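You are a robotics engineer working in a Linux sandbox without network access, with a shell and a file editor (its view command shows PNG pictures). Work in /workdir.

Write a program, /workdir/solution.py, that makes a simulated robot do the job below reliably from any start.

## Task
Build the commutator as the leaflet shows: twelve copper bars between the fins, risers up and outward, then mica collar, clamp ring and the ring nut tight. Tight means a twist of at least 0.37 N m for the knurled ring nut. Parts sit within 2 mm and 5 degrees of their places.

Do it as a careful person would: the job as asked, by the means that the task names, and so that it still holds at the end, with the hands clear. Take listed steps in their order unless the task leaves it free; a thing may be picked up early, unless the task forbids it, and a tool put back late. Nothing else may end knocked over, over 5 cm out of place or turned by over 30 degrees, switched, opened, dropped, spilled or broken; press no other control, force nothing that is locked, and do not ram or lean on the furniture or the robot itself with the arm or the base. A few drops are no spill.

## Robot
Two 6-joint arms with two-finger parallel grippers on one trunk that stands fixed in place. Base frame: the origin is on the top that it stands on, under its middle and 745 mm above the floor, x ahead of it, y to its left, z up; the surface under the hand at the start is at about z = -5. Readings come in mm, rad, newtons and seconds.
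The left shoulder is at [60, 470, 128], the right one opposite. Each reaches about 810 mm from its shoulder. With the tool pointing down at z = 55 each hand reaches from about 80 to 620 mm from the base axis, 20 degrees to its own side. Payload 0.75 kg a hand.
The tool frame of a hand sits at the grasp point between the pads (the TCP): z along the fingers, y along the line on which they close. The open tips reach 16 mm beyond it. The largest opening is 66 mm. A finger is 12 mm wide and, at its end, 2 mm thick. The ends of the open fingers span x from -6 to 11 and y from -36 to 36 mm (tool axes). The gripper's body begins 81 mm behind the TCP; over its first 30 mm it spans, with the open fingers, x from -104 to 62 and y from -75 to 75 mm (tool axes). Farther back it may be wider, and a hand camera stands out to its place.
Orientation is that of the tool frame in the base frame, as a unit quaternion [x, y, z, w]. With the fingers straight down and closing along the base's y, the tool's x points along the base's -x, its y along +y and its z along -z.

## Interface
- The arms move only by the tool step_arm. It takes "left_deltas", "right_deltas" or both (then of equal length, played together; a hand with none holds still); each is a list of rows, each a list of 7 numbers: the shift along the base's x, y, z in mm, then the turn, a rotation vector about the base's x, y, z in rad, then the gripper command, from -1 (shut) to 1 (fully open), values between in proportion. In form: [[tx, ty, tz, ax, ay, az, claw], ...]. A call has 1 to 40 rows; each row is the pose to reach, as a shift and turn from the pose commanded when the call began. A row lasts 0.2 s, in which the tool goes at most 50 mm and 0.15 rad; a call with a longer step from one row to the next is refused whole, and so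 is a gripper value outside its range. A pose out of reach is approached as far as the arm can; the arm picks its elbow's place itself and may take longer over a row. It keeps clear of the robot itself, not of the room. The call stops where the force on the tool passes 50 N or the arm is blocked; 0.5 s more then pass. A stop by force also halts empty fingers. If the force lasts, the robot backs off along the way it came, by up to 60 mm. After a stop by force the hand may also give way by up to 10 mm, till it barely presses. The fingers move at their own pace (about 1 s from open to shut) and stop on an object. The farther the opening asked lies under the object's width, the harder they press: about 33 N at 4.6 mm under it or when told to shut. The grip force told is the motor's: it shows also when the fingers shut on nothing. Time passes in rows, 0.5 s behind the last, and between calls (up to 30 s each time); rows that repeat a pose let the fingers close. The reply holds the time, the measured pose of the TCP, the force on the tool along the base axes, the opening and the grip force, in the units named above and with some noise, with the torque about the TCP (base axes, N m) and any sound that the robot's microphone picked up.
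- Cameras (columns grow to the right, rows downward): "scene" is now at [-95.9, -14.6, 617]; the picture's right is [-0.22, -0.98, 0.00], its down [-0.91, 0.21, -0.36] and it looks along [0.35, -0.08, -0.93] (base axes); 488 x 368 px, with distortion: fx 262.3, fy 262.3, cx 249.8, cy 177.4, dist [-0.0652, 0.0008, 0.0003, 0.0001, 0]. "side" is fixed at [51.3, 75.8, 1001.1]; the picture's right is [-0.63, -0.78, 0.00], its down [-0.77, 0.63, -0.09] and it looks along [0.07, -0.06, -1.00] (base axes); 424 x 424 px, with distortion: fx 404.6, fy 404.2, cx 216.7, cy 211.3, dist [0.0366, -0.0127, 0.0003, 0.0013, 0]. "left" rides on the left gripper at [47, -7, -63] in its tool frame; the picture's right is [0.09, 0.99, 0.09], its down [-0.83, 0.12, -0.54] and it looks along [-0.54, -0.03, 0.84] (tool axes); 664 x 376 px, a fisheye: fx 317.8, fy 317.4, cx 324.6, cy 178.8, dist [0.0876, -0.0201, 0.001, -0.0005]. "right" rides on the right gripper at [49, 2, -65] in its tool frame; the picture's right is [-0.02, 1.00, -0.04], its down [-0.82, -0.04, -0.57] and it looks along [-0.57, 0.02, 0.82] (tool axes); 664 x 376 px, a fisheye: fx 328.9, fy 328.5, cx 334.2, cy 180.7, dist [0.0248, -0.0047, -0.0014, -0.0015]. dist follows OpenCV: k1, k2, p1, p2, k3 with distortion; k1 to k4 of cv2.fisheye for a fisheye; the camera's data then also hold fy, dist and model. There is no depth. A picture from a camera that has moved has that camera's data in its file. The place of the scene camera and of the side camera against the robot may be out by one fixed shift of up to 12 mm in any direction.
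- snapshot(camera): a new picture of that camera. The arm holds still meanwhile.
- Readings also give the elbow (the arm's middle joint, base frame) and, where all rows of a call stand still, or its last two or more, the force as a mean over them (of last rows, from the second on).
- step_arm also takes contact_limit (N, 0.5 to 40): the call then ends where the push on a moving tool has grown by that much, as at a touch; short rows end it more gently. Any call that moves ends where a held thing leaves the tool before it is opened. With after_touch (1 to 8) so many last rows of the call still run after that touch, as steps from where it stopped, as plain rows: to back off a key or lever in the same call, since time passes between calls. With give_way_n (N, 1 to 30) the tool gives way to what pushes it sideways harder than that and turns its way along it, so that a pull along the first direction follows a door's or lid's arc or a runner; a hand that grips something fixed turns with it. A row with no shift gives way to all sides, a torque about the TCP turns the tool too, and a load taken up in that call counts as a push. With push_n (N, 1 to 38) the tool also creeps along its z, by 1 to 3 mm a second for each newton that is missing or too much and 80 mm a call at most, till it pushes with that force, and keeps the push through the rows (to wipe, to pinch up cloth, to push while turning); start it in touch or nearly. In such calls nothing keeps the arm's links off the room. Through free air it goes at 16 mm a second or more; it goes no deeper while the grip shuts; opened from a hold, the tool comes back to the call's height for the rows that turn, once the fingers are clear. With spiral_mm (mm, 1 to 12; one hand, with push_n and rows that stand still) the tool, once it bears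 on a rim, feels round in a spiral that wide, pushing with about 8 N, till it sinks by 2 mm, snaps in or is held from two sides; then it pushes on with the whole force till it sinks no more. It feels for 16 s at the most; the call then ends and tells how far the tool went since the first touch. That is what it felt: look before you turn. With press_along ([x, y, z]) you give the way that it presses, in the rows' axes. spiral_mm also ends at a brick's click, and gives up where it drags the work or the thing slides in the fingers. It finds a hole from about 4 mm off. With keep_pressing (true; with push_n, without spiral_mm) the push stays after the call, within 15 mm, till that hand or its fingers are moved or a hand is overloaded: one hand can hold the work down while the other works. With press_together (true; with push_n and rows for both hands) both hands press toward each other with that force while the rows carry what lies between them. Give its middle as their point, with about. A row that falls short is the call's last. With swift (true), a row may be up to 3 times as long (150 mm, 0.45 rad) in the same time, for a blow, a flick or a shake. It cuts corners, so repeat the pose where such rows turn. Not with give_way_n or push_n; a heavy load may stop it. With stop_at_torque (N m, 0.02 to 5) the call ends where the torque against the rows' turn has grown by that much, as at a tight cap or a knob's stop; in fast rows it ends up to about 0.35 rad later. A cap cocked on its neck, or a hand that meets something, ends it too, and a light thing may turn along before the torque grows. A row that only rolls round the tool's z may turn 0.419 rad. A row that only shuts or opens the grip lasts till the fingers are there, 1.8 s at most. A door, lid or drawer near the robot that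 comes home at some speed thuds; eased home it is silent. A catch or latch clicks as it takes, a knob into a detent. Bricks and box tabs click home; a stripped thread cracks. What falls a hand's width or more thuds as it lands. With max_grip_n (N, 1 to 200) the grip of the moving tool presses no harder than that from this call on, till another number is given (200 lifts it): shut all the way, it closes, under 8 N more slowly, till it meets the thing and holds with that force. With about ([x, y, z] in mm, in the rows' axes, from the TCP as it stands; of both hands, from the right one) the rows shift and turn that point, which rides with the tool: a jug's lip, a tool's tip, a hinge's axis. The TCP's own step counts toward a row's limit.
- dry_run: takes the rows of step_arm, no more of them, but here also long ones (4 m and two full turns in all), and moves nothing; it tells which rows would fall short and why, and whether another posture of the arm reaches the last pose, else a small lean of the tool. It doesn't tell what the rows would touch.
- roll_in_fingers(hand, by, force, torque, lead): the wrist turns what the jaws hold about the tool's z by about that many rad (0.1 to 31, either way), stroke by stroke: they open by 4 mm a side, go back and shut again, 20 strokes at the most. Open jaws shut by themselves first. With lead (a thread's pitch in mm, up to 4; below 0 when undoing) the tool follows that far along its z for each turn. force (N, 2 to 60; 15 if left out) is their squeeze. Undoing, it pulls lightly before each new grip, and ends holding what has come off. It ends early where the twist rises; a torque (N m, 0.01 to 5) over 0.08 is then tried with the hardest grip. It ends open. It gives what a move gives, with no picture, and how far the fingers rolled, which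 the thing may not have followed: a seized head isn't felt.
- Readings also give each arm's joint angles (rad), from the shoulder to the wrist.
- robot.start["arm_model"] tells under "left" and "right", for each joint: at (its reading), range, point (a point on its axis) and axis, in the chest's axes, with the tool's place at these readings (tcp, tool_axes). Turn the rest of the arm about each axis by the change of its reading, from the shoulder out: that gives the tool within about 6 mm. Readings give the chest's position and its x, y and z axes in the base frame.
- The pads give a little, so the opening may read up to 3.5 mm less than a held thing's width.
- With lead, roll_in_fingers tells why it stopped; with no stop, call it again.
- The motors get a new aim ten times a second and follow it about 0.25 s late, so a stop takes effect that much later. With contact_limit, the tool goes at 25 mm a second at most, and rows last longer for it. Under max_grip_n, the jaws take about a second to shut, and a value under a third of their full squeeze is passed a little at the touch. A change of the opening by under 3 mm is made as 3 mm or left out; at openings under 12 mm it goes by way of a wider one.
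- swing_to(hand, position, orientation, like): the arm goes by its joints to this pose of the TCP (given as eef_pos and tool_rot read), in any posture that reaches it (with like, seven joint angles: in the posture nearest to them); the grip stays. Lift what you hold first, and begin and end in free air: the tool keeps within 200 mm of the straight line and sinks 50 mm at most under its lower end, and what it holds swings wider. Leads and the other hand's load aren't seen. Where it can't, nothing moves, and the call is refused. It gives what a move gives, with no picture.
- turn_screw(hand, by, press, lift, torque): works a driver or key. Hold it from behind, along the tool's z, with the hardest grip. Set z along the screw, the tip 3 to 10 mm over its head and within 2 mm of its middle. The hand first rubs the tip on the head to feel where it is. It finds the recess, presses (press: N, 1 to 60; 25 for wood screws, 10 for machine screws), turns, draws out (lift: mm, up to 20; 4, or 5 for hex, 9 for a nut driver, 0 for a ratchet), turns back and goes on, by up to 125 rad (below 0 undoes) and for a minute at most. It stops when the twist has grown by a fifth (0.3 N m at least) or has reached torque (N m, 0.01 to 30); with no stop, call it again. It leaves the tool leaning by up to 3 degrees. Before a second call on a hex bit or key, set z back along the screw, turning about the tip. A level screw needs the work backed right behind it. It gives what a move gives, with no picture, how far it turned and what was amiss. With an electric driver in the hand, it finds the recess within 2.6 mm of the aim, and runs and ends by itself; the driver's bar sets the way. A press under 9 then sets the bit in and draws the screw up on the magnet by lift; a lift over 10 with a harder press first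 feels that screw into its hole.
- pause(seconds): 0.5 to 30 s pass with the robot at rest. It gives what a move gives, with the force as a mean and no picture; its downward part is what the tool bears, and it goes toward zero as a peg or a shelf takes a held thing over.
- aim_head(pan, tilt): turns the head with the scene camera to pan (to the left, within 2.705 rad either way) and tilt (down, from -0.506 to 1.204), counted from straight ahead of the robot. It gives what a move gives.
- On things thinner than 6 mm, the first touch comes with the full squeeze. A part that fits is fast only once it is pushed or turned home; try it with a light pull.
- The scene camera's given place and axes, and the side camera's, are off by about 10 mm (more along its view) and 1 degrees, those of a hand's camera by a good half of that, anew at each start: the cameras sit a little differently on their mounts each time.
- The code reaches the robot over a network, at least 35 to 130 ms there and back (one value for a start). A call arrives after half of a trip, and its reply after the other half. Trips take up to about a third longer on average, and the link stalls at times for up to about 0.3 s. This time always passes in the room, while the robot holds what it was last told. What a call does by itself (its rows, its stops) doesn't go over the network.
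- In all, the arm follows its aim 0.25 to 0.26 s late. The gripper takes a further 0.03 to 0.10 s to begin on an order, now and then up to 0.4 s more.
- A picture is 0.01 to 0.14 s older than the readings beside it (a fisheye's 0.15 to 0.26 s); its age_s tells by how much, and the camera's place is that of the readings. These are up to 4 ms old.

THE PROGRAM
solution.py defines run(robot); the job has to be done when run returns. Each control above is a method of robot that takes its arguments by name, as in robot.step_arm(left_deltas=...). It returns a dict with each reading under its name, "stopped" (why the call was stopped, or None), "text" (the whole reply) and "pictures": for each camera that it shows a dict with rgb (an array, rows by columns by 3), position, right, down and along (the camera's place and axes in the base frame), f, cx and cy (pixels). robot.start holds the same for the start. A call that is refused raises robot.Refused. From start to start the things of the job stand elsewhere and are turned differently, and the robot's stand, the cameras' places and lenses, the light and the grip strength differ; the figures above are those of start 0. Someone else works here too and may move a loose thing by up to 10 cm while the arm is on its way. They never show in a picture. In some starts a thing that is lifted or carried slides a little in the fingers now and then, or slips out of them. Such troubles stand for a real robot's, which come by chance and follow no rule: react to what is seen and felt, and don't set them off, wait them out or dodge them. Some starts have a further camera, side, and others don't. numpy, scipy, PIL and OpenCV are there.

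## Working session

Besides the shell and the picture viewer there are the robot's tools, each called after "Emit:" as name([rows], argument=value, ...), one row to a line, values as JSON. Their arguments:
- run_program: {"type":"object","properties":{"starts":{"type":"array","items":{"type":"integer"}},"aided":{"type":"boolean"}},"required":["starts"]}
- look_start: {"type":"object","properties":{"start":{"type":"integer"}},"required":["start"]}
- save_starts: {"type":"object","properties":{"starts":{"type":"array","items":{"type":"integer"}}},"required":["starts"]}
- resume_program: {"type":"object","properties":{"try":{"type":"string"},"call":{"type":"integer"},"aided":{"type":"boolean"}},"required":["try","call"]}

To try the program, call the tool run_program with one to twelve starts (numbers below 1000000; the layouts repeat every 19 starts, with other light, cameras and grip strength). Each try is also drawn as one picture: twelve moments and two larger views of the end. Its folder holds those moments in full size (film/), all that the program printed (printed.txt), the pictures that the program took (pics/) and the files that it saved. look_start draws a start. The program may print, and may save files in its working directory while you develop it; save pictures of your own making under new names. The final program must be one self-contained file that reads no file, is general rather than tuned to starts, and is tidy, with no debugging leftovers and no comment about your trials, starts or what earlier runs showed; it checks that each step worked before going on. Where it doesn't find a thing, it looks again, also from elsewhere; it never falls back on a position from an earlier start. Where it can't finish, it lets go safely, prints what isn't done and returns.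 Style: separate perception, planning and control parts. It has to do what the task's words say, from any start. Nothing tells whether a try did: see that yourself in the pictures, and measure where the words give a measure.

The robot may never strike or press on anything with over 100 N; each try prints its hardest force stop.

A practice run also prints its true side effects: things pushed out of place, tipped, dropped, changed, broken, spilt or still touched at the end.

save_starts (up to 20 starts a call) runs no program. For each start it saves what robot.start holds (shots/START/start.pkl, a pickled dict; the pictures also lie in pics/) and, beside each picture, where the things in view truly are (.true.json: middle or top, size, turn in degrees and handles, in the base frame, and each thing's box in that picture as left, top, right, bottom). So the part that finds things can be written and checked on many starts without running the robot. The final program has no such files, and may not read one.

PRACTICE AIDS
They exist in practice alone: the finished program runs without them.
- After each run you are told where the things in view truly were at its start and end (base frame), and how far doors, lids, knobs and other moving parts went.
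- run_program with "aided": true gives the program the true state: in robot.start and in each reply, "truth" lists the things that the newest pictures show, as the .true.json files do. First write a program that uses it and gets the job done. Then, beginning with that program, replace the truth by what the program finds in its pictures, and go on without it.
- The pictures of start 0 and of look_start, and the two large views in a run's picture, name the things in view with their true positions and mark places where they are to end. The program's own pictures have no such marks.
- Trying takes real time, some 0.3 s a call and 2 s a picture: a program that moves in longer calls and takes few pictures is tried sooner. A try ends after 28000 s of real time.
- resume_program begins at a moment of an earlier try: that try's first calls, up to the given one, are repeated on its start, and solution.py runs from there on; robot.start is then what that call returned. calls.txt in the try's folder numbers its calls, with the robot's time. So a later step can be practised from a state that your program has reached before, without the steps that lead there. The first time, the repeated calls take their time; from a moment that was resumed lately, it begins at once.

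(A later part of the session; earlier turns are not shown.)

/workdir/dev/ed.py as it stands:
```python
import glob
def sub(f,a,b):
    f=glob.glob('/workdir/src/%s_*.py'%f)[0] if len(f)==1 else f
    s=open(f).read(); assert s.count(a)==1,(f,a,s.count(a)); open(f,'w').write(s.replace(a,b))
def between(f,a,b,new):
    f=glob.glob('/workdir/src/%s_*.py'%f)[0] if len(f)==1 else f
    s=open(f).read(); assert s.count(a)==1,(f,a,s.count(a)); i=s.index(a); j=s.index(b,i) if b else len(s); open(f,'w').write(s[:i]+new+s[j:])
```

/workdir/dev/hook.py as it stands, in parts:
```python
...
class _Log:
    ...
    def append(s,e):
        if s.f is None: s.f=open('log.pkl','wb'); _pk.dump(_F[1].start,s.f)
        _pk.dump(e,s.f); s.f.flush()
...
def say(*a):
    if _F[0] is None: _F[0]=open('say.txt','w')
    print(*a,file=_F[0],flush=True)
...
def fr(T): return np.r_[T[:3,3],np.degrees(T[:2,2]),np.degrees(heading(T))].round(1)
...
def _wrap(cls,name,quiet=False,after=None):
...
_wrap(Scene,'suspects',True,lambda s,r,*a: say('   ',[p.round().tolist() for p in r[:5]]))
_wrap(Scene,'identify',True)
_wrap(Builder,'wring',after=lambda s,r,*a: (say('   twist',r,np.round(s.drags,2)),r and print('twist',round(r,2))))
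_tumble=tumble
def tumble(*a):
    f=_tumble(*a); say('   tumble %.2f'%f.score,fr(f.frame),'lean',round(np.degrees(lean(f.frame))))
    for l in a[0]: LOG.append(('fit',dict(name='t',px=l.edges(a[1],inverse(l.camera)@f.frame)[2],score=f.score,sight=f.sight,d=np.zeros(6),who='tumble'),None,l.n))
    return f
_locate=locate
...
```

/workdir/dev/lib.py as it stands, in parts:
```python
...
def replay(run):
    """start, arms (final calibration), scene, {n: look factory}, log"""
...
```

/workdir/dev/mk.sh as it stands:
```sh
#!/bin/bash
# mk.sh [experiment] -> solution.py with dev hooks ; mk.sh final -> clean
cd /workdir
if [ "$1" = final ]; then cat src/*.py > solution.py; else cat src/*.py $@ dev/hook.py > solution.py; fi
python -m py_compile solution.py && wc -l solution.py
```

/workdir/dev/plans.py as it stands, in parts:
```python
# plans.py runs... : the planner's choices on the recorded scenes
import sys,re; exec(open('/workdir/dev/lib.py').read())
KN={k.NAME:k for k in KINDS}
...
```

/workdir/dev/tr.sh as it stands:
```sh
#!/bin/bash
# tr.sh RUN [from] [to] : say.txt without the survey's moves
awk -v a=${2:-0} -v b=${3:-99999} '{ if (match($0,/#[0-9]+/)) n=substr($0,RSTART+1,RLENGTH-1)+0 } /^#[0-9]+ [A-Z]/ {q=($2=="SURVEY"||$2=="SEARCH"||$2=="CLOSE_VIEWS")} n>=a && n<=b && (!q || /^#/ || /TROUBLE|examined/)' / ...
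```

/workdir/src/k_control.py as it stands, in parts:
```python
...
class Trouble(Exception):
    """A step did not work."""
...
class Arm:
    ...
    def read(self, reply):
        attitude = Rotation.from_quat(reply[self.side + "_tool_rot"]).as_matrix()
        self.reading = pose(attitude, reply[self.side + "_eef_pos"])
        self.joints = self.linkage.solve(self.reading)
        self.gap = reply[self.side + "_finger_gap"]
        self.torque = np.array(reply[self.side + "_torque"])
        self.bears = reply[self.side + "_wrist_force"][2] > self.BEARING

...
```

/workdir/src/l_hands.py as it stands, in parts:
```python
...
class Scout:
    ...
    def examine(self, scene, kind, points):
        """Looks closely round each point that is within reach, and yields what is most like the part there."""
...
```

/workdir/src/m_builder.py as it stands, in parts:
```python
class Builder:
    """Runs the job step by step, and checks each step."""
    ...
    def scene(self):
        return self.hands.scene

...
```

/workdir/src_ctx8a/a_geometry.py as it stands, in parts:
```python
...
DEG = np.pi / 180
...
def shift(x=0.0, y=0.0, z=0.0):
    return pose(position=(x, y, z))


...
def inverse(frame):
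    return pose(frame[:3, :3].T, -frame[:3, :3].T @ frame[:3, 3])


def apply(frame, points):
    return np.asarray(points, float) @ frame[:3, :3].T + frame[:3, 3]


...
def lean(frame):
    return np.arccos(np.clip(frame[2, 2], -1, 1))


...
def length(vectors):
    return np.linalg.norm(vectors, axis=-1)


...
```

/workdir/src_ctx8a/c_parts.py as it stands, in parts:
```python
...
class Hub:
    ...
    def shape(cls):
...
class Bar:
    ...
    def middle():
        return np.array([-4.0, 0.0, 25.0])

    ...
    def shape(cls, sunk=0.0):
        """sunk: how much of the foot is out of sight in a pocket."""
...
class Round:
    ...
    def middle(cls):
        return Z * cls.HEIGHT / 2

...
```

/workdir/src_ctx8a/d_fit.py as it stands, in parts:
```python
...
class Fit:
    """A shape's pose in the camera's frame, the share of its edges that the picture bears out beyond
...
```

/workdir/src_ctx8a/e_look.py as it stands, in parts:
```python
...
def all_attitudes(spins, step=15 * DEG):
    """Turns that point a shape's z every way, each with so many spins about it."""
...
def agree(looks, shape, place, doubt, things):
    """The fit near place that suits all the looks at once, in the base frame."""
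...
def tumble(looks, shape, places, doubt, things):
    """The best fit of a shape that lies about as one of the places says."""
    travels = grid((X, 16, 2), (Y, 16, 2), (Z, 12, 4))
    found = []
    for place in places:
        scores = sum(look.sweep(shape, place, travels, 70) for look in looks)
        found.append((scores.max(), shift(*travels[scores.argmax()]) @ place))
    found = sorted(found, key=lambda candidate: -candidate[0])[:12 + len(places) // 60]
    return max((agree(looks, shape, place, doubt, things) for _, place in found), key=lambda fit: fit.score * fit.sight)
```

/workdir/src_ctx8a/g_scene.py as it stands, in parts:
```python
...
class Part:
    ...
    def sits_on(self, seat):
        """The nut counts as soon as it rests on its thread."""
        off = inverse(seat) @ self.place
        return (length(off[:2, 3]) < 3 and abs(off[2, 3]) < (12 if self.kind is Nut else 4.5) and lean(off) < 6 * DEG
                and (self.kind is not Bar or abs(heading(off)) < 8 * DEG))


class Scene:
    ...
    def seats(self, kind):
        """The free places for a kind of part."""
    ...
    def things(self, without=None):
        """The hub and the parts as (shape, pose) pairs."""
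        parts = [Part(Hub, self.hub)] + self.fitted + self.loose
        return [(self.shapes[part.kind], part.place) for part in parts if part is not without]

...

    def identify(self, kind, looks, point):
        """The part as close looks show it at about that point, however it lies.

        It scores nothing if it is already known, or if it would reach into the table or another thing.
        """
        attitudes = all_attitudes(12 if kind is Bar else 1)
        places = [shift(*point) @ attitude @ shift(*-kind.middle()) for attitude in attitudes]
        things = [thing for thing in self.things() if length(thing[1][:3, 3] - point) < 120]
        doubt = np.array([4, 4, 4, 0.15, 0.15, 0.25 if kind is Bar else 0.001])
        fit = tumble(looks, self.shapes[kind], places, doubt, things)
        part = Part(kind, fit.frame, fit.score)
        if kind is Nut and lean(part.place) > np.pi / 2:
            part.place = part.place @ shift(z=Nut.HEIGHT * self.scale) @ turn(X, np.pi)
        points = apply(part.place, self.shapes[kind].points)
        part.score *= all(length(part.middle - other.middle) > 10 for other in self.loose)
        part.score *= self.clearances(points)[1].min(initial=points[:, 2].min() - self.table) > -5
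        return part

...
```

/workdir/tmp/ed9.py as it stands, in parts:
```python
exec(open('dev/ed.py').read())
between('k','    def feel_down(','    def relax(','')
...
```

```bash
cd /workdir && cat > tmp/s10.py <<'EOF'
exec(open('/workdir/dev/lib.py').read())
import re
for RUN in ('044_start45003','044_start45008'):
    sc,views,look,LOG=replay(RUN)
    sc.fitted=[Part(Bar,s) for s in sc.seats(Bar)]
    ns=sorted({int(m) for m in re.findall(r'#(\d+) IDENTIFY mica',open(f'runs/{RUN}/say.txt').read())})
    for n in ns:
        L=[look(m) for m in views if n-8<m<=n]
        f=agree(L,sc.shapes[Collar],sc.seats(Collar)[0],np.array([2,2,2,.03,.03,.001]),sc.things())
        g=agree(L,sc.shapes[ClampRing],sc.seats(ClampRing)[0],np.array([2,2,2,.03,.03,.001]),sc.things())
        print(RUN,n,len(L),round(f.score,2),round(f.sight),(inverse(sc.seats(Collar)[0])@f.frame)[:3,3].round(1),'| ring (absent)',round(g.score,2),(inverse(sc.seats(ClampRing)[0])@g.frame)[:3,3].round(1))
EOF
python tmp/s10.py; grep -n "TROUBLE" runs/0[234]*/say.txt | sed 's/.*TROUBLE//' | sed 's/row [0-9]*//' | cut -c1-70 | sort | uniq -c | sort -rn | head -20
```

```text
044_start45003 623 4 0.37 624 [-0.7 -1.   1. ] | ring (absent) 0.17 [-0.5 -0.6 -3.4]
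044_start45003 684 4 0.39 642 [-0.5 -0.9  1.1] | ring (absent) 0.19 [-0.4 -0.9 -3.2]
044_start45003 747 4 0.38 650 [-0.5 -0.9  1.1] | ring (absent) 0.19 [-0.3 -0.5 -3. ]
044_start45003 808 4 0.38 641 [-0.5 -0.8  1. ] | ring (absent) 0.18 [-0.4 -0.8 -3.3]
044_start45003 871 4 0.37 645 [-0.6 -0.7  1.2] | ring (absent) 0.16 [-0.3 -0.4 -3. ]
044_start45008 545 4 0.33 550 [-0.3 -0.7  0.6] | ring (absent) 0.14 [-0.2 -0.4 -3.1]
044_start45008 606 4 0.35 501 [-0.6 -0.9 -0. ] | ring (absent) 0.14 [-1.1 -0.4 -3.1]
044_start45008 666 4 0.31 546 [-0.4 -0.7  0.8] | ring (absent) 0.14 [-0.7 -0.5 -3. ]
044_start45008 727 4 0.33 567 [-0.2 -0.2  1.1] | ring (absent) 0.18 [-0.2 -0.3 -3.6]
044_start45008 740 4 0.31 483 [ 0.2 -1.6  0.3] | ring (absent) 0.17 [-0.1 -1.3 -4. ]
044_start45008 751 4 0.3 548 [-0.4 -0.   1.7] | ring (absent) 0.14 [-0.5 -0.  -2.6]
044_start45008 761 4 0.32 561 [-0.3 -0.8  0.7] | ring (absent) 0.17 [-0.6 -0.7 -3.2]
044_start45008 774 4 0.38 294 [ 0.  -1.5  1.6] | ring (absent) 0.09 [ 1.7 -0.3 -0.2]
044_start45008 784 4 0.31 175 [ 0.3 -1.6  1.7] | ring (absent) 0.05 [1.4 0.7 1.9]
044_start45008 796 4 0.39 630 [ 0.4 -0.4  1.1] | ring (absent) 0.17 [ 0.3 -0.5 -3.4]
     15  stopped in  (right hand): the held thing left the tool; the commanded
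     13  stopped in  (left hand): the held thing left the tool; the commanded 
      8  a mica collar is out of reach
      8   steps farther than a row can; nothing moved
      5  a ring nut is not where it was seen
      4  a clamp ring is not where it was seen
      3  a pose is out of reach
      2  the clamp ring does not go over the shaft
      2  something keeps the fingers from a copper bar
      2  injected 7
      2  injected 12
      2  injected 0
      2  a mica collar is not where it was seen
      1  stopped in  (right hand): the force on the tool passed its limit at 7
      1  injected 14
      1  injected 13
      1  a copper bar is not where it was seen
      1  a copper bar is not to be found
      1  a bar does not go into its slot
```

```bash
cd /workdir && python - <<'EOF'
exec(open('dev/ed.py').read())
sub('e','''    """The best fit of a shape that lies about as one of the places says."""''','''    """The likeliest fits of a shape that lies about as one of the places says."""''')
sub('e','''    return max((agree(looks, shape, place, doubt, things) for _, place in found), key=lambda fit: fit.score * fit.sight)
''','''    return [agree(looks, shape, place, doubt, things) for _, place in found]
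''')
sub('g','''    def identify(self, kind, looks, point):''','''    def mirage(self, place):
        """The circle of bars round the shaft looks like a flange that lies upside down on the hub."""
        return lean(place) > 165 * DEG and length(place[:2, 3] - self.hub[:2, 3]) < 6

    def identify(self, kind, looks, point):''')
sub('g','''        fit = tumble(looks, self.shapes[kind], places, doubt, things)
''','''        fits = [fit for fit in tumble(looks, self.shapes[kind], places, doubt, things) if not self.mirage(fit.frame)]
        fits += [agree(looks, self.shapes[kind], seat, doubt / 3, things) for seat in self.seats(kind)
                 if kind is not Bar and length(seat[:3, 3] - point) < 50]
        fit = max(fits, key=lambda fit: fit.score * fit.sight, default=Fit(places[0]))
''')
s=open('dev/hook.py').read()
s=s.replace('''    f=_tumble(*a); say('   tumble %.2f'%f.score''','''    F=_tumble(*a); f=max(F,key=lambda f:f.score*f.sight); say('   tumble %.2f'%f.score''').replace('''who='tumble'),None,l.n))
    return f''','''who='tumble'),None,l.n))
    return F''').replace("_wrap(Scene,'identify',True)","_wrap(Scene,'identify',True,lambda s,r,*a: say('   identified %.2f'%r.score,fr(r.place),'lean',round(np.degrees(lean(r.place)))))")
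open('dev/hook.py','w').write(s)
EOF
cat > tmp/s11.py <<'EOF'
exec(open('/workdir/dev/lib.py').read())
import re
for RUN,ns in (('044_start45003',(623,684,871)),('044_start45008',(545,606,666,796))):
    sc,views,look,LOG=replay(RUN)
    bars=[Part(Bar,s) for s in sc.seats(Bar)]; col=[Part(Collar,sc.seats(Collar)[0])]
    for n in ns:
        L=[look(m) for m in views if n-8<m<=n]; out=[]
        for kind,fitted in ((Collar,bars),(ClampRing,bars+col)):
            sc.fitted=fitted; seat=sc.seats(kind)[0]
            p=sc.identify(kind,L,seat[:3,3]+[2,1,14])
            out+=[kind.NAME,round(p.score,2),(inverse(seat)@p.place)[:3,3].round(1),round(np.degrees(lean(p.place))),p.sits_on(seat)]
        print(RUN,n,*out)
EOF
python tmp/s11.py
```

```text
044_start45003 623 mica collar 0.38 [-0.7 -1.   1.5] 1 True clamp ring 0.19 [-0.7 -0.4 13.1] 1 False
044_start45003 684 mica collar 0.41 [-0.5 -0.9  1.5] 0 True clamp ring 0.2 [-0.5 -0.7 13. ] 1 False
044_start45003 871 mica collar 0.4 [-0.7 -0.7  1.7] 0 True clamp ring 0.2 [-0.6 -0.4 13.4] 1 False
044_start45008 545 mica collar 0.27 [-0.9 -0.5 15.2] 1 False clamp ring 0.16 [-0.7 -0.4 10.7] 1 False
044_start45008 606 mica collar 0.34 [-0.8 -1.1  1.3] 1 True clamp ring 0.17 [-0.8 -0.2 10.3] 1 False
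044_start45008 666 mica collar 0.27 [-0.6 -0.4 15.5] 1 False clamp ring 0.17 [-0.8 -0.4 10.9] 1 False
044_start45008 796 mica collar 0.42 [ 0.4 -0.5  1.3] 1 True clamp ring 0.12 [ 0.7 -1.6 10.4] 3 False
```

```bash
cd /workdir && python - <<'EOF'
exec(open('dev/ed.py').read())
between('g','''        attitudes = all_attitudes(12''','''        if kind is Nut and lean''','''        shape, attitudes = self.shapes[kind], all_attitudes(12 if kind is Bar else 1)
        places = [shift(*point) @ attitude @ shift(*-kind.middle()) for attitude in attitudes]
        things = [thing for thing in self.things() if length(thing[1][:3, 3] - point) < 120]
        doubt = np.array([4, 4, 4, 0.15, 0.15, 0.25 if kind is Bar else 0.001])
        fits = [fit for fit in tumble(looks, shape, places, doubt, things) if not self.mirage(fit.frame)]
        astray = max(fits, key=lambda fit: fit.score * fit.sight, default=Fit(places[0]))
        on_shaft = [agree(looks, shape, seat, doubt / 3, things) for seat in self.seats(kind)
                    if kind is not Bar and length(seat[:3, 3] - point) < 50]
        fit = max([astray] + on_shaft, key=lambda fit: fit.score)
        part = Part(kind, fit.frame, fit.score)
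''')
sub('g','''        points = apply(part.place, self.shapes[kind].points)
        part.score *= all''','''        points = apply(part.place, shape.points)
        part.score *= all''')
EOF
python tmp/s11.py
cat > dev/e13.py <<'EOF'


_ins=Builder.inspect
def _inspect(self,plan):
    n=len(self.scene.fitted)
    if n in (11,12,13,14) and n not in _DONE:
        _DONE.append(n); rel=self.hands.release
        def fake(s):
            self.hands.release=rel; rel(s); raise Trouble('injected %d'%n)
        self.hands.release=fake
    return _ins(self,plan)
_DONE=[]
Builder.inspect=_inspect
_fit=Builder.fit
def _fit2(self,kind):
    sc=self.scene
    if len(sc.fitted)>=11 and kind not in _DONE:
        _DONE.append(kind); seat=sc.seats(kind)[0]
        for p in self.scout.examine(sc,kind,[Part(kind,seat).middle]):
            print('absent',kind.NAME,round(p.score,2),(inverse(seat)@p.place)[:3,3].round(1),round(np.degrees(lean(p.place))))
    return _fit(self,kind)
Builder.fit=_fit2
EOF
dev/mk.sh dev/e13.py
```

```text
044_start45003 623 mica collar 0.38 [-0.7 -1.   1.5] 1 True clamp ring 0.19 [-0.7 -0.4 13.1] 1 False
044_start45003 684 mica collar 0.41 [-0.5 -0.9  1.5] 0 True clamp ring 0.2 [-0.5 -0.7 13. ] 1 False
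044_start45003 871 mica collar 0.4 [-0.7 -0.7  1.7] 0 True clamp ring 0.2 [-0.6 -0.4 13.4] 1 False
044_start45008 545 mica collar 0.32 [-0.3 -0.6  0.8] 1 True clamp ring 0.16 [-0.7 -0.4 10.7] 1 False
044_start45008 606 mica collar 0.34 [-0.8 -1.1  1.3] 1 True clamp ring 0.17 [-0.8 -0.2 10.3] 1 False
044_start45008 666 mica collar 0.31 [-0.4 -0.7  1.1] 1 True clamp ring 0.17 [-0.8 -0.4 10.9] 1 False
044_start45008 796 mica collar 0.42 [ 0.4 -0.5  1.3] 1 True clamp ring 0.12 [ 0.7 -1.6 10.4] 3 False
2152 solution.py
```

Emit:
run_program(starts=[45003,45008,45001,45006])

```text
start 45003: the program ran to its end; ended at 3908 s after 1229 calls; force stops 0; side effects: none; picture: runs/045_start45003/film.png
truly, at the start (base frame, mm): copper bar middle [30.0, 199.0, 22.0], turned -1.0 degrees; copper bar middle [29.0, 156.0, 22.0], turned -1.0 degrees; copper bar middle [28.0, 113.0, 22.0], turned -10.0 degrees; copper bar middle [98.0, 198.0, 22.0], turned -1.0 degrees; copper bar middle [97.0, 154.0, 22.0], turned 2.0 degrees; copper bar middle [96.0, 110.0, 22.0], turned -1.0 degrees; copper bar middle [78.0, -188.0, 22.0], turned 3.0 degrees; copper bar middle [80.0, -232.0, 22.0], turned 3.0 degrees; copper bar middle [83.0, -275.0, 22.0], turned 3.0 degrees; copper bar middle [146.0, -184.0, 22.0], turned 3.0 degrees; copper bar middle [148.0, -228.0, 22.0], turned 3.0 degrees; copper bar middle [150.0, -272.0, 22.0], turned -9.0 degrees; mica collar middle [292.0, -151.0, 2.0], turned -110.0 degrees; steel clamp ring middle [262.0, 132.0, 4.0], turned -54.0 degrees; knurled ring nut middle [292.0, -263.0, -2.0], turned -101.0 degrees; leaflet middle [514.0, 33.0, 125.0], turned -88.0 degrees
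truly, at the end (base frame, mm): copper bar middle [206.0, 18.0, 40.0], turned 88.0 degrees; copper bar middle [185.0, 13.0, 40.0], turned 118.0 degrees; copper bar middle [168.0, -2.0, 40.0], turned 149.0 degrees; copper bar middle [242.0, -4.0, 40.0], turned 30.0 degrees; copper bar middle [227.0, 12.0, 40.0], turned 58.0 degrees; copper bar middle [247.0, -25.0, 40.0], turned -1.0 degrees; copper bar middle [168.0, -44.0, 40.0], turned -151.0 degrees; copper bar middle [183.0, -59.0, 40.0], turned -122.0 degrees; copper bar middle [163.0, -23.0, 40.0], turned 179.0 degrees; copper bar middle [204.0, -66.0, 40.0], turned -91.0 degrees; copper bar middle [225.0, -60.0, 40.0], turned -62.0 degrees; copper bar middle [240.0, -46.0, 40.0], turned -32.0 degrees; mica collar middle [205.0, -24.0, 60.0], turned -89.0 degrees; steel clamp ring middle [205.0, -24.0, 64.0], turned -56.0 degrees; knurled ring nut middle [205.0, -24.0, 82.0], turned -112.0 degrees; pocket block middle [109.0, -231.0, 1.0], turned -87.0 degrees
trouble #216 stopped in row 5 (right hand): the held thing left the tool; the commanded pose is now the
trouble #345 a copper bar is not to be found
absent copper bar 0.46 [-4.7 20.3  0.2] 2
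trouble #525 stopped in row 6 (right hand): the held thing left the tool; the commanded pose is now the
trouble #651 a copper bar is not to be found
trouble #720 injected 11
absent mica collar 0.0 [ 1.6 -0.8  6.9] 156
trouble #845 injected 12
absent clamp ring 0.2 [-0.   0.7 -3.4] 1
absent clamp ring 0.2 [-0.   0.7 -3.4] 1
trouble #978 injected 13
absent ring nut 0.0 [ 0.6 -1.2 -5.8] 14
absent ring nut 0.0 [ 0.4 -1.3 -5.7] 13
trouble #1070 injected 14
twist 0.6
Done: twelve bars, the collar and the clamp ring are fitted, and the ring nut is tight.
cpu 1426 MB 256

start 45008: the program ran to its end; ended at 1350 s after 609 calls; force stops 0; side effects: none; picture: runs/045_start45008/film.png
truly, at the start (base frame, mm): copper bar middle [209.0, 205.0, 23.0], turned -5.0 degrees; copper bar middle [199.0, 165.0, 23.0], turned -14.0 degrees; copper bar middle [189.0, 124.0, 23.0], turned -14.0 degrees; copper bar middle [272.0, 189.0, 23.0], turned -14.0 degrees; copper bar middle [262.0, 149.0, 23.0], turned -14.0 degrees; copper bar middle [252.0, 109.0, 23.0], turned -14.0 degrees; copper bar middle [165.0, -195.0, 23.0], turned 48.0 degrees; copper bar middle [196.0, -223.0, 23.0], turned 48.0 degrees; copper bar middle [227.0, -251.0, 23.0], turned 48.0 degrees; copper bar middle [209.0, -147.0, 23.0], turned 48.0 degrees; copper bar middle [240.0, -175.0, 23.0], turned 48.0 degrees; copper bar middle [270.0, -202.0, 23.0], turned 36.0 degrees; mica collar middle [387.0, 143.0, 4.0], turned -104.0 degrees; steel clamp ring middle [397.0, -149.0, 6.0], turned -112.0 degrees; knurled ring nut middle [421.0, -246.0, 1.0], turned -76.0 degrees; pocket block middle [226.0, 158.0, 3.0], turned -104.0 degrees
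truly, at the end (base frame, mm): copper bar middle [277.0, 13.0, 40.0], turned 98.0 degrees; copper bar middle [259.0, 5.0, 40.0], turned 128.0 degrees; copper bar middle [246.0, -12.0, 40.0], turned 158.0 degrees; copper bar middle [315.0, -2.0, 40.0], turned 38.0 degrees; copper bar middle [323.0, -21.0, 40.0], turned 8.0 degrees; copper bar middle [299.0, 11.0, 40.0], turned 68.0 degrees; copper bar middle [243.0, -32.0, 40.0], turned -173.0 degrees; copper bar middle [268.0, -63.0, 40.0], turned -111.0 degrees; copper bar middle [308.0, -58.0, 40.0], turned -52.0 degrees; copper bar middle [144.0, -64.0, 18.0], turned 0.0 degrees; copper bar middle [288.0, -66.0, 40.0], turned -82.0 degrees; copper bar middle [320.0, -41.0, 40.0], turned -22.0 degrees; mica collar middle [387.0, 143.0, 4.0], turned -104.0 degrees; steel clamp ring middle [397.0, -149.0, 6.0], turned -112.0 degrees; knurled ring nut middle [421.0, -246.0, 1.0], turned -76.0 degrees; pocket block middle [213.0, -203.0, 3.0], turned -43.0 degrees
absent copper bar 0.43 [-6.  18.4  0.1] 2
absent copper bar 0.41 [ -9.4 -17.2   0.4] 7
trouble #341 injected 11
trouble #437 a bar does not go into its slot
trouble #475 a bar does not go into its slot
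trouble #513 a bar does not go into its slot
trouble #551 a bar does not go into its slot
trouble #595 a bar does not go into its slot
Not done: 1 x copper bar not fitted, 1 x mica collar not fitted, 1 x clamp ring not fitted, 1 x ring nut not fitted, ring nut not made tight in its seat (a bar does not go into its slot).
cpu 226 MB 251

start 45001: the program ran to its end; ended at 5280 s after 1782 calls; force stops 0; side effects: none; picture: runs/045_start45001/film.png
truly, at the start (base frame, mm): copper bar middle [121.0, 251.0, 22.0], turned 8.0 degrees; copper bar middle [127.0, 209.0, 22.0], turned 20.0 degrees; copper bar middle [133.0, 166.0, 22.0], turned 14.0 degrees; copper bar middle [187.0, 260.0, 22.0], turned 8.0 degrees; copper bar middle [193.0, 218.0, 22.0], turned 8.0 degrees; copper bar middle [198.0, 175.0, 22.0], turned 8.0 degrees; copper bar middle [157.0, -76.0, 22.0], turned 8.0 degrees; copper bar middle [163.0, -118.0, 22.0], turned 8.0 degrees; copper bar middle [169.0, -161.0, 22.0], turned 8.0 degrees; copper bar middle [223.0, -67.0, 22.0], turned 8.0 degrees; copper bar middle [229.0, -109.0, 22.0], turned 8.0 degrees; copper bar middle [235.0, -151.0, 22.0], turned 8.0 degrees; mica collar middle [363.0, -240.0, 2.0], turned 18.0 degrees; steel clamp ring middle [353.0, -47.0, 4.0], turned -77.0 degrees; knurled ring nut middle [353.0, 145.0, -1.0], turned -98.0 degrees; leaflet middle [510.0, 134.0, 131.0], turned -80.0 degrees
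truly, at the end (base frame, mm): copper bar middle [189.0, 104.0, 39.0], turned 98.0 degrees; copper bar middle [170.0, 96.0, 39.0], turned 128.0 degrees; copper bar middle [157.0, 79.0, 39.0], turned 158.0 degrees; copper bar middle [227.0, 89.0, 39.0], turned 39.0 degrees; copper bar middle [236.0, 69.0, 39.0], turned 7.0 degrees; copper bar middle [211.0, 101.0, 39.0], turned 68.0 degrees; copper bar middle [163.0, 39.0, 39.0], turned -141.0 degrees; copper bar middle [154.0, 58.0, 39.0], turned -172.0 degrees; copper bar middle [179.0, 25.0, 39.0], turned -111.0 degrees; copper bar middle [200.0, 23.0, 39.0], turned -81.0 degrees; copper bar middle [220.0, 31.0, 39.0], turned -52.0 degrees; copper bar middle [233.0, 48.0, 39.0], turned -21.0 degrees; mica collar middle [195.0, 64.0, 59.0], turned -144.0 degrees; steel clamp ring middle [195.0, 65.0, 63.0], turned -92.0 degrees; knurled ring nut middle [195.0, 63.0, 81.0], turned 101.0 degrees; pocket block middle [155.0, 213.0, 1.0], turned -82.0 degrees
absent copper bar 0.46 [-8.  19.1  1.3] 4
trouble #382 injected 11
absent mica collar 0.22 [-0.4  1.1 15.9] 3
absent mica collar 0.0 [-5.2 -8.7 -7.3] 43
trouble #478 injected 12
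trouble #603 something holds up the left hand
trouble #751 stopped in row 8 (right hand): the arm was blocked (upper arm on something outside); the c
trouble #883 a mica collar is out of reach
trouble #1020 stopped in row 8 (right hand): the arm was blocked (upper arm on something outside); the c
trouble #1173 a mica collar is not where it was seen
trouble #1316 stopped in row 14 (right hand): the arm was blocked (upper arm on something outside); the 
trouble #1320 stopped in row 9 (right hand): the arm was blocked (upper arm on something outside); the c
trouble #1324 stopped in row 10 (right hand): the arm was blocked (upper arm on something outside); the 
trouble #1328 stopped in row 11 (right hand): the arm was blocked; the commanded pose is now the measure
trouble #1340 a mica collar is not where it was seen
absent clamp ring 0.16 [ 0.  -0.5  8.1] 7
absent clamp ring 0.16 [ 0.  -0.5  8. ] 7
trouble #1528 injected 13
absent ring nut 0.0 [ 1.9  2.7 -3.5] 17
absent ring nut 0.0 [ 0.2 -0.3 -3.1] 20
trouble #1618 injected 14
twist 0.66
Done: twelve bars, the collar and the clamp ring are fitted, and the ring nut is tight.
cpu 1065 MB 255

start 45006: the program ran to its end; ended at 2748 s after 960 calls; force stops 0; side effects: none; picture: runs/045_start45006/film.png
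truly, at the start (base frame, mm): copper bar middle [98.0, 124.0, 21.0], turned -6.0 degrees; copper bar middle [93.0, 81.0, 21.0], turned -6.0 degrees; copper bar middle [89.0, 39.0, 21.0], turned -6.0 degrees; copper bar middle [164.0, 117.0, 21.0], turned -6.0 degrees; copper bar middle [160.0, 75.0, 21.0], turned -6.0 degrees; copper bar middle [156.0, 32.0, 21.0], turned -1.0 degrees; copper bar middle [148.0, -174.0, 21.0], turned -22.0 degrees; copper bar middle [137.0, -215.0, 21.0], turned -15.0 degrees; copper bar middle [126.0, -257.0, 21.0], turned -15.0 degrees; copper bar middle [212.0, -191.0, 21.0], turned -15.0 degrees; copper bar middle [201.0, -233.0, 21.0], turned -23.0 degrees; copper bar middle [190.0, -274.0, 21.0], turned -15.0 degrees; mica collar middle [317.0, -218.0, 1.0], turned -75.0 degrees; steel clamp ring middle [316.0, 196.0, 3.0], turned -165.0 degrees; knurled ring nut middle [231.0, -342.0, -3.0], turned -56.0 degrees; leaflet middle [511.0, 10.0, 120.0], turned -91.0 degrees
truly, at the end (base frame, mm): copper bar middle [286.0, -35.0, 38.0], turned 32.0 degrees; copper bar middle [229.0, -21.0, 38.0], turned 121.0 degrees; copper bar middle [292.0, -55.0, 38.0], turned 2.0 degrees; copper bar middle [270.0, -20.0, 38.0], turned 62.0 degrees; copper bar middle [214.0, -37.0, 38.0], turned 152.0 degrees; copper bar middle [249.0, -15.0, 38.0], turned 92.0 degrees; copper bar middle [215.0, -78.0, 38.0], turned -148.0 degrees; copper bar middle [231.0, -93.0, 38.0], turned -118.0 degrees; copper bar middle [209.0, -58.0, 38.0], turned -178.0 degrees; copper bar middle [252.0, -98.0, 38.0], turned -88.0 degrees; copper bar middle [272.0, -92.0, 38.0], turned -59.0 degrees; copper bar middle [287.0, -76.0, 38.0], turned -29.0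 degrees; mica collar middle [251.0, -57.0, 58.0], turned -52.0 degrees; steel clamp ring middle [250.0, -58.0, 62.0], turned 173.0 degrees; knurled ring nut middle [250.0, -56.0, 79.0], turned 52.0 degrees; pocket block middle [165.0, -223.0, 0.0], turned -105.0 degrees
trouble #107 stopped in row 4 (left hand): the held thing left the tool; the commanded pose is now the 
absent copper bar 0.53 [-5.7 20.6  0.6] 1
trouble #412 injected 11
absent mica collar 0.21 [-1. -1. 16.] 3
absent mica collar 0.14 [-1.  -1.3 11.3] 7
trouble #503 injected 12
absent clamp ring 0.2 [ 0.5  0.1 -2.6] 0
absent clamp ring 0.2 [ 0.5  0.1 -2.6] 0
trouble #695 injected 13
absent ring nut 0.0 [-0.2 -1.3 -7. ] 12
absent ring nut 0.0 [-1.4 -1.3 -2.6] 19
trouble #783 injected 14
twist 0.56
Done: twelve bars, the collar and the clamp ring are fitted, and the ring nut is tight.
cpu 478 MB 254
```

```bash
cd /workdir && dev/tr.sh 045_start45008 336 480 | grep -v " move " | head -70
```

```text
#338 INSPECT 
#338 RELEASE 
 #340 grip [25.] gap 24.7 pad [322.2 -41.3 53.3]
TROUBLE injected 11
#341 FREE
#341 RELEASE 
 #343 grip [33.] gap 32.7 pad [322.1 -42.2 73.9]
#344 SEEK copper bar
#344 SURVEY
#390 SEARCH 
#390 SUSPECTS copper bar 
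 [[285.0, -25.0, 29.0], [280.0, -46.0, 66.0], [313.0, -38.0, 65.0], [313.0, -35.0, 6.0], [258.0, 1.0, 74.0]]
#390 CLOSE_VIEWS 
 examined [285. -25. 29.] 4
#401 SUSPECTS copper bar 
 [[281.0, -23.0, 12.0], [269.0, -24.0, 53.0], [307.0, -33.0, 56.0], [281.0, -53.0, 78.0], [279.0, 3.0, 78.0]]
#401 IDENTIFY copper bar 
 tumble 0.15 [288.1 -0.7 50.9 -10.7 -21.8 64.2] lean 155
 identified 0.00 [288.1 -0.7 50.9 -10.7 -21.8 64.2] lean 155
#401 IDENTIFY copper bar 
 tumble 0.24 [282.9 -26.5 23.4 42. -16.9 -23.2] lean 52
 identified 0.00 [282.9 -26.5 23.4 42. -16.9 -23.2] lean 52
#401 CLOSE_VIEWS 
 examined [280. -46. 66.] 4
#411 SUSPECTS copper bar 
 [[278.0, -22.0, 11.0], [270.0, -32.0, 53.0], [304.0, -37.0, 56.0], [266.0, -37.0, 80.0], [280.0, -1.0, 70.0]]
#411 IDENTIFY copper bar 
 tumble 0.49 [248.3 -49.8 14. -0.4 -0.7 -141.5] lean 1
 identified 0.49 [248.3 -49.8 14. -0.4 -0.7 -141.5] lean 1
#411 CHOOSE copper bar 
 plan right 7.07 [248.3 -49.8 14. -0.4 -0.7 -141.5] lean 1 tilt 0 slant 1 width 17.8 34 roll 2.0 -> [319.1 -40.4 13.4 0. 0. -22.] -0.21 slack 82.0
#411 TAKE 
 #413 find 386 score 0.70 sight 113 [248.2 -50.3 14.1 -0. 0.1 -141.6] vs exp [0.4 0.4 0.1 0.4 -0.8 -0.1]
 #415 find 386 score 0.69 sight 121 [248.7 -50.9 13.4 -0.2 0.4 -141.6] vs exp [0.1 0.8 -0.7 0.4 -0.1 0.]
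 #417 grip [0] gap 16.7 pad [246.6 -52.4 55.5]
#418 INSERT_BAR 
#420 SEE_HELD
 #421 find 494 score 0.60 sight 177 [326.7 -43.3 71.6 -0.4 0.4 -22.7] vs exp [0.3 -0.5 -0.1 -0.4 -0.4 -0.5]
 #421 find 2007 score 0.41 sight 340 [280.5 -25.4 12.6 -0. -0. 7.7] vs exp [0. -0.6 -0.8 0. -0. -0.3]
#425 SEE_HELD
 #426 find 494 score 0.56 sight 185 [325.1 -47.3 67.1 3.1 3.2 -22.7] vs exp [-1.2 -3. 1.3 -3.8 1.7 -0.4]
 #426 find 2007 score 0.39 sight 336 [280.4 -25.3 12.5 -0.1 0.1 7.6] vs exp [-0.1 -0.4 -0.9 -0.1 -0.1 -0.4]
#431 SEE_HELD
 #432 find 494 score 0.55 sight 193 [325.5 -47.1 63.1 1.7 3.6 -22.3] vs exp [0.1 -2.2 0.3 -3.2 -0.1 -0.2]
 #432 find 2007 score 0.37 sight 315 [280.3 -25.2 12.2 -0. 0.1 7.7] vs exp [-0.2 -0.4 -1.1 -0.1 -0. -0.3]
TROUBLE a bar does not go into its slot
#437 FREE
#437 SET_DOWN
#439 SEE_HELD
 #440 find 494 score 0.68 sight 192 [140. -102.5 6. -0.1 1.9 -0.7] vs exp [0.3 0.1 -0.8 -1. -0.4 -0.9]
#446 RELEASE 
 #448 grip [29.] gap 28.9 pad [143.1 -99.4 33.4]
#449 CHOOSE copper bar 
 plan right 5.87 [140.3 -98.8 -8.9 0. 0. 0.] lean 0 tilt 0 slant 0 width 17.8 34 roll -0.26 -> [319.1 -40.4 13.4 0. 0. -22.] -0.21 slack 82.0
#449 TAKE 
 #451 find 386 score 0.69 sight 163 [136.1 -100.6 -9.3 -0.3 0.2 0.8] vs exp [-4.2 -1.7 -0.4 -0.2 -0.3 0.8]
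 #453 find 386 score 0.69 sight 178 [136.2 -100.5 -9.3 -0.5 0.7 0.3] vs exp [0.1 0.1 -0. -0.5 -0.3 -0.5]
 #455 grip [0] gap 16.7 pad [137.3 -101. 32.1]
#456 INSERT_BAR 
#457 SEE_HELD
 #458 find 494 score 0.61 sight 170 [327.4 -44.8 70.4 -0.2 -0.5 -22.1] vs exp [-0. 0.3 0.8 0.9 -0.1 -0.2]
 #458 find 2007 score 0.39 sight 340 [280.1 -25.4 12.3 -0. 0.1 7.6] vs exp [-0.3 -0.5 -1.1 -0.1 -0. -0.4]
#463 SEE_HELD
 #464 find 494 score 0.62 sight 177 [323.8 -46.2 63.5 1.9 2.7 -22.3] vs exp [-0.4 -1.9 0.5 -2.7 0.6 -0.1]
 #464 find 2007 score 0.38 sight 341 [280.3 -25.3 12.4 -0.1 0.2 7.7] vs exp [-0.1 -0.5 -0.9 -0.2 -0.1 -0.3]
#469 SEE_HELD
 #470 find 494 score 0.55 sight 179 [325.9 -44.2 61.5 0.3 0.3 -22.1] vs exp [0. 0.1 0. 0.1 0. -0.3]
 #470 find 2007 score 0.39 sight 337 [280.3 -25.2 12.4 -0. 0. 7.6] vs exp [-0.2 -0.4 -1. -0. -0. -0.3]
TROUBLE a bar does not go into its slot
#475 FREE
```

```bash
cd /workdir && grep -n -E "TROUBLE|examined|identified|plan |SEEK" runs/045_start45001/say.txt | sed -n '14,140p' | sed -e 's/  */ /g' | cut -c1-150
```

```text
411: identified 0.46 [231.3 87.7 14.5 2.4 2.8 39.8] lean 4
413: plan left 4.61 [197.5 218.3 -3.8 0. 0. 8.4] lean 0 tilt 0 slant 0 width 18.1 34 roll 0.3 -> [242.1 70. 13.2 0. 0. 8.7] 0.22 slack 141.0
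435:TROUBLE injected 11
440:#385 SEEK copper bar
469: examined [241. 71. 50.] 4
479: identified 0.45 [241.2 70.5 14.1 1.4 -0.8 8.4] lean 2
481: examined [200. 64. 56.] 4
490: identified 0.22 [199.5 64.6 62.2 -2.2 1.5 120.1] lean 3
493: identified 0.00 [ 196.3 54.2 39. 18.7 34.2 -116.5] lean 43
495: plan right 8.35 [ 371.2 -236.2 -10.2 0. 0. 0. ] lean 0 tilt 15 slant 15 width 31.1 47 roll -0.75 -> [200.1 63.6 46.3 0. 0. -36.3] 1.75 slack 56.0
520:TROUBLE injected 12
525:#481 SEEK mica collar
553: examined [203. 77. 64.] 4
562: identified 0.32 [200.6 64.6 62.2 0.7 1.4 -0. ] lean 2
565: identified 0.32 [200.6 64.6 62.2 0.7 1.4 -0. ] lean 2
567: examined [209. -28. 66.] 4
577: identified 0.10 [206.4 16.3 63.1 -9.8 6. -59.7] lean 168
580: identified 0.11 [207.6 -31.3 61.8 -8.4 54.2 94.4] lean 73
582: examined [211. 140. 66.] 4
592: identified 0.17 [211.2 138.6 69.9 8.1 -55.1 102. ] lean 104
595: identified 0.15 [210.7 152.6 53.6 11.1 -54.5 -78.3] lean 76
597: examined [200. 64. 56.] 4
606: identified 0.32 [200.8 64.3 62.4 0.7 1.1 -0. ] lean 1
609: identified 0.32 [200.8 64.3 62.4 0.7 1.1 -0. ] lean 1
611: examined [178. 16. 66.] 4
620: identified 0.00 [185.5 10.3 49.8 -49.6 -8.6 8.6] lean 61
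622: examined [132. 59. -0.] 4
631: identified 0.00 [ 150.9 51.2 10.5 -55.9 -9.6 -172.6] lean 82
633: examined [505. -20. -1.] 0
635: examined [489. 170. -0.] 4
639:TROUBLE something holds up the left hand
644:#606 SEEK mica collar
671: examined [203. 69. 63.] 4
681: identified 0.32 [200.7 64.5 62.6 0.7 1. -0. ] lean 1
684: identified 0.32 [200.7 64.5 62.6 0.7 1. -0. ] lean 1
686: examined [207. -6. 67.] 4
696: identified 0.07 [206.7 24.9 71.7 11.4 -54.1 -78.2] lean 75
699: identified 0.13 [207.8 -24.1 57.3 -9.8 55.1 -70.2] lean 78
701: examined [221. -73. 67.] 4
710: identified 0.14 [ 208.7 -89.6 51.5 49.9 7.9 -162.6] lean 62
712: examined [200. 64. 56.] 4
722: identified 0.33 [200.7 64.4 62.6 0.6 1.1 -0. ] lean 1
725: identified 0.33 [200.7 64.4 62.6 0.6 1.2 -0. ] lean 1
727: examined [222. 175. 0.] 4
736: identified 0.00 [203.2 187.1 -0.1 56.8 7.8 -1. ] lean 90
738: examined [180. 238. 14.] 4
747: identified 0.00 [176.1 230.2 4. 50.6 8. 17.7] lean 117
749: examined [523. 64. 1.] 0
751: examined [549. -16. -1.] 0
753: examined [273. -78. 67.] 4
763: identified 0.13 [ 298.2 -92. 80.1 -47.3 -6.6 -171.5] lean 123
765: examined [468. 79. 66.] 4
775: identified 0.10 [493.6 71.6 54.8 -50.4 10.4 171.6] lean 64
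778: identified 0.09 [493.9 71.7 54.2 -50. 9.4 171.5] lean 63
780: examined [497. -16. 16.] 1
782: examined [525. 181. -1.] 1
784: examined [528. -9. 14.] 0
786: examined [ -48. -228. 67.] 3
789:TROUBLE stopped in row 8 (right hand): the arm was blocked (upper arm on something outside); the commanded pose is now the measured one
797:#754 SEEK mica collar
850: examined [198. 63. 67.] 4
864: identified 0.32 [200.6 64.5 62.4 0.7 1.2 -0. ] lean 1
867: identified 0.33 [200.6 64.5 62.4 0.7 1.1 -0. ] lean 1
869: examined [184. 13. -0.] 4
885: identified 0.00 [182.9 -12.6 6.4 -7.2 55.6 93.3] lean 78
887: examined [211. 141. 66.] 4
902: identified 0.17 [206.7 138.9 65.8 8.9 -55. 101.8] lean 103
905: identified 0.15 [214.8 140. 68. 8. -55. 101.9] lean 104
907: examined [200. 64. 56.] 4
922: identified 0.32 [200.3 64.3 48.5 0.7 0.2 8.7] lean 1
925: identified 0.32 [200.3 64.3 48.5 0.7 0.2 8.7] lean 1
927: examined [526. -23. 13.] 0
929: examined [133. 59. -0.] 4
944: identified 0.00 [ 151. 50.7 8.6 -55.7 -10.4 -173. ] lean 81
946: examined [215. -43. 65.] 4
963: identified 0.10 [ 202.4 -53.2 51.1 48.9 10.3 -162.7] lean 61
965: examined [535. 77. -0.] 0
967: examined [510. 81. 13.] 1
969: examined [465. 192. 65.] 4
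991: identified 0.17 [455.8 173.8 58.9 31.7 1.4 180. ] lean 146
993: examined [524. 170. -0.] 1
995: examined [547. -49. -0.] 0
997: examined [490. -45. 14.] 2
1011: identified 0.34 [481.2 -39.8 12.9 -27.8 -4.1 0. ] lean 151
1014: identified 0.34 [481.1 -39.4 12.9 -27.8 -4.1 0. ] lean 151
1016: plan left 10000.0 [481.2 -39.8 12.9 -27.8 -4.1 0. ] lean 151 tilt 45 slant 106 width 31.1 46 roll 0.85 RESCUE
1017:TROUBLE a mica collar is out of reach
1025:#886 SEEK mica collar
1082: examined [204. 69. 63.] 4
1097: identified 0.33 [200.6 64.5 62.7 0.5 0.9 -0. ] lean 1
1100: identified 0.33 [200.6 64.5 62.7 0.4 0.9 -0. ] lean 1
1102: examined [549. -16. -1.] 0
1104: examined [523. 62. 1.] 0
1106: examined [477. -40. 5.] 2
1120: identified 0.00 [479.9 -27. -11.7 26.8 3.9 0.1] lean 28
1122: examined [497. -16. 16.] 1
1124: examined [208. -7. 67.] 4
1139: identified 0.07 [198.8 24.2 53.3 -0.8 -49.4 -85.8] lean 60
1142: identified 0.12 [203.9 -23.8 55. -8.7 55.2 93.6] lean 77
1144: examined [525. 180. -1.] 1
1146: examined [243. -95. 66.] 4
1161: identified 0.21 [237.8 -98.8 44. 52.7 6.6 1.2] lean 68
1163: examined [520. 158. 14.] 1
1165: examined [279. -76. 66.] 4
1179: identified 0.15 [257.5 -78.5 62.7 55.5 8.5 17.7] lean 101
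1181: examined [546. 133. 14.] 0
1183: examined [239. 152. 66.] 4
1201: identified 0.15 [221. 159.1 57.2 9.3 -54.3 -78.3] lean 74
1203: examined [217. 178. 14.] 4
1218: identified 0.00 [203.5 187.1 1.5 56.7 7.8 2.1] lean 89
1220: examined [177. 247. 0.] 4
1238: identified 0.00 [170. 242.2 -6.9 -49.3 -7.7 8.6] lean 60
1240: examined [ -50. -225. 67.] 3
1246:TROUBLE stopped in row 8 (right hand): the arm was blocked (upper arm on something outside); the commanded pose is now the measured one
1254:#1023 SEEK mica collar
1307: examined [203. 78. 64.] 4
1321: identified 0.33 [200.8 64.6 62.6 0.6 1.3 -0. ] lean 1
1324: identified 0.33 [200.8 64.6 62.6 0.6 1.3 -0. ] lean 1
1326: examined [181. 15. 67.] 4
1341: identified 0.07 [186.8 18.1 48. -39.3 -8.7 10.6] lean 45
1343: examined [208. -28. 66.] 4
1360: identified 0.10 [205.9 16.7 62.7 -10.8 8.6 -59.9] lean 166
1363: identified 0.12 [207.8 -30.1 58.3 -8.5 54.3 94.3] lean 74
1365: examined [200. 64. 56.] 4
1384: identified 0.32 [200.6 64.6 62.7 0.6 1.1 -0. ] lean 1
1387: identified 0.32 [200.6 64.6 62.7 0.6 1. -0. ] lean 1
1389: examined [132. 60. -0.] 4
```

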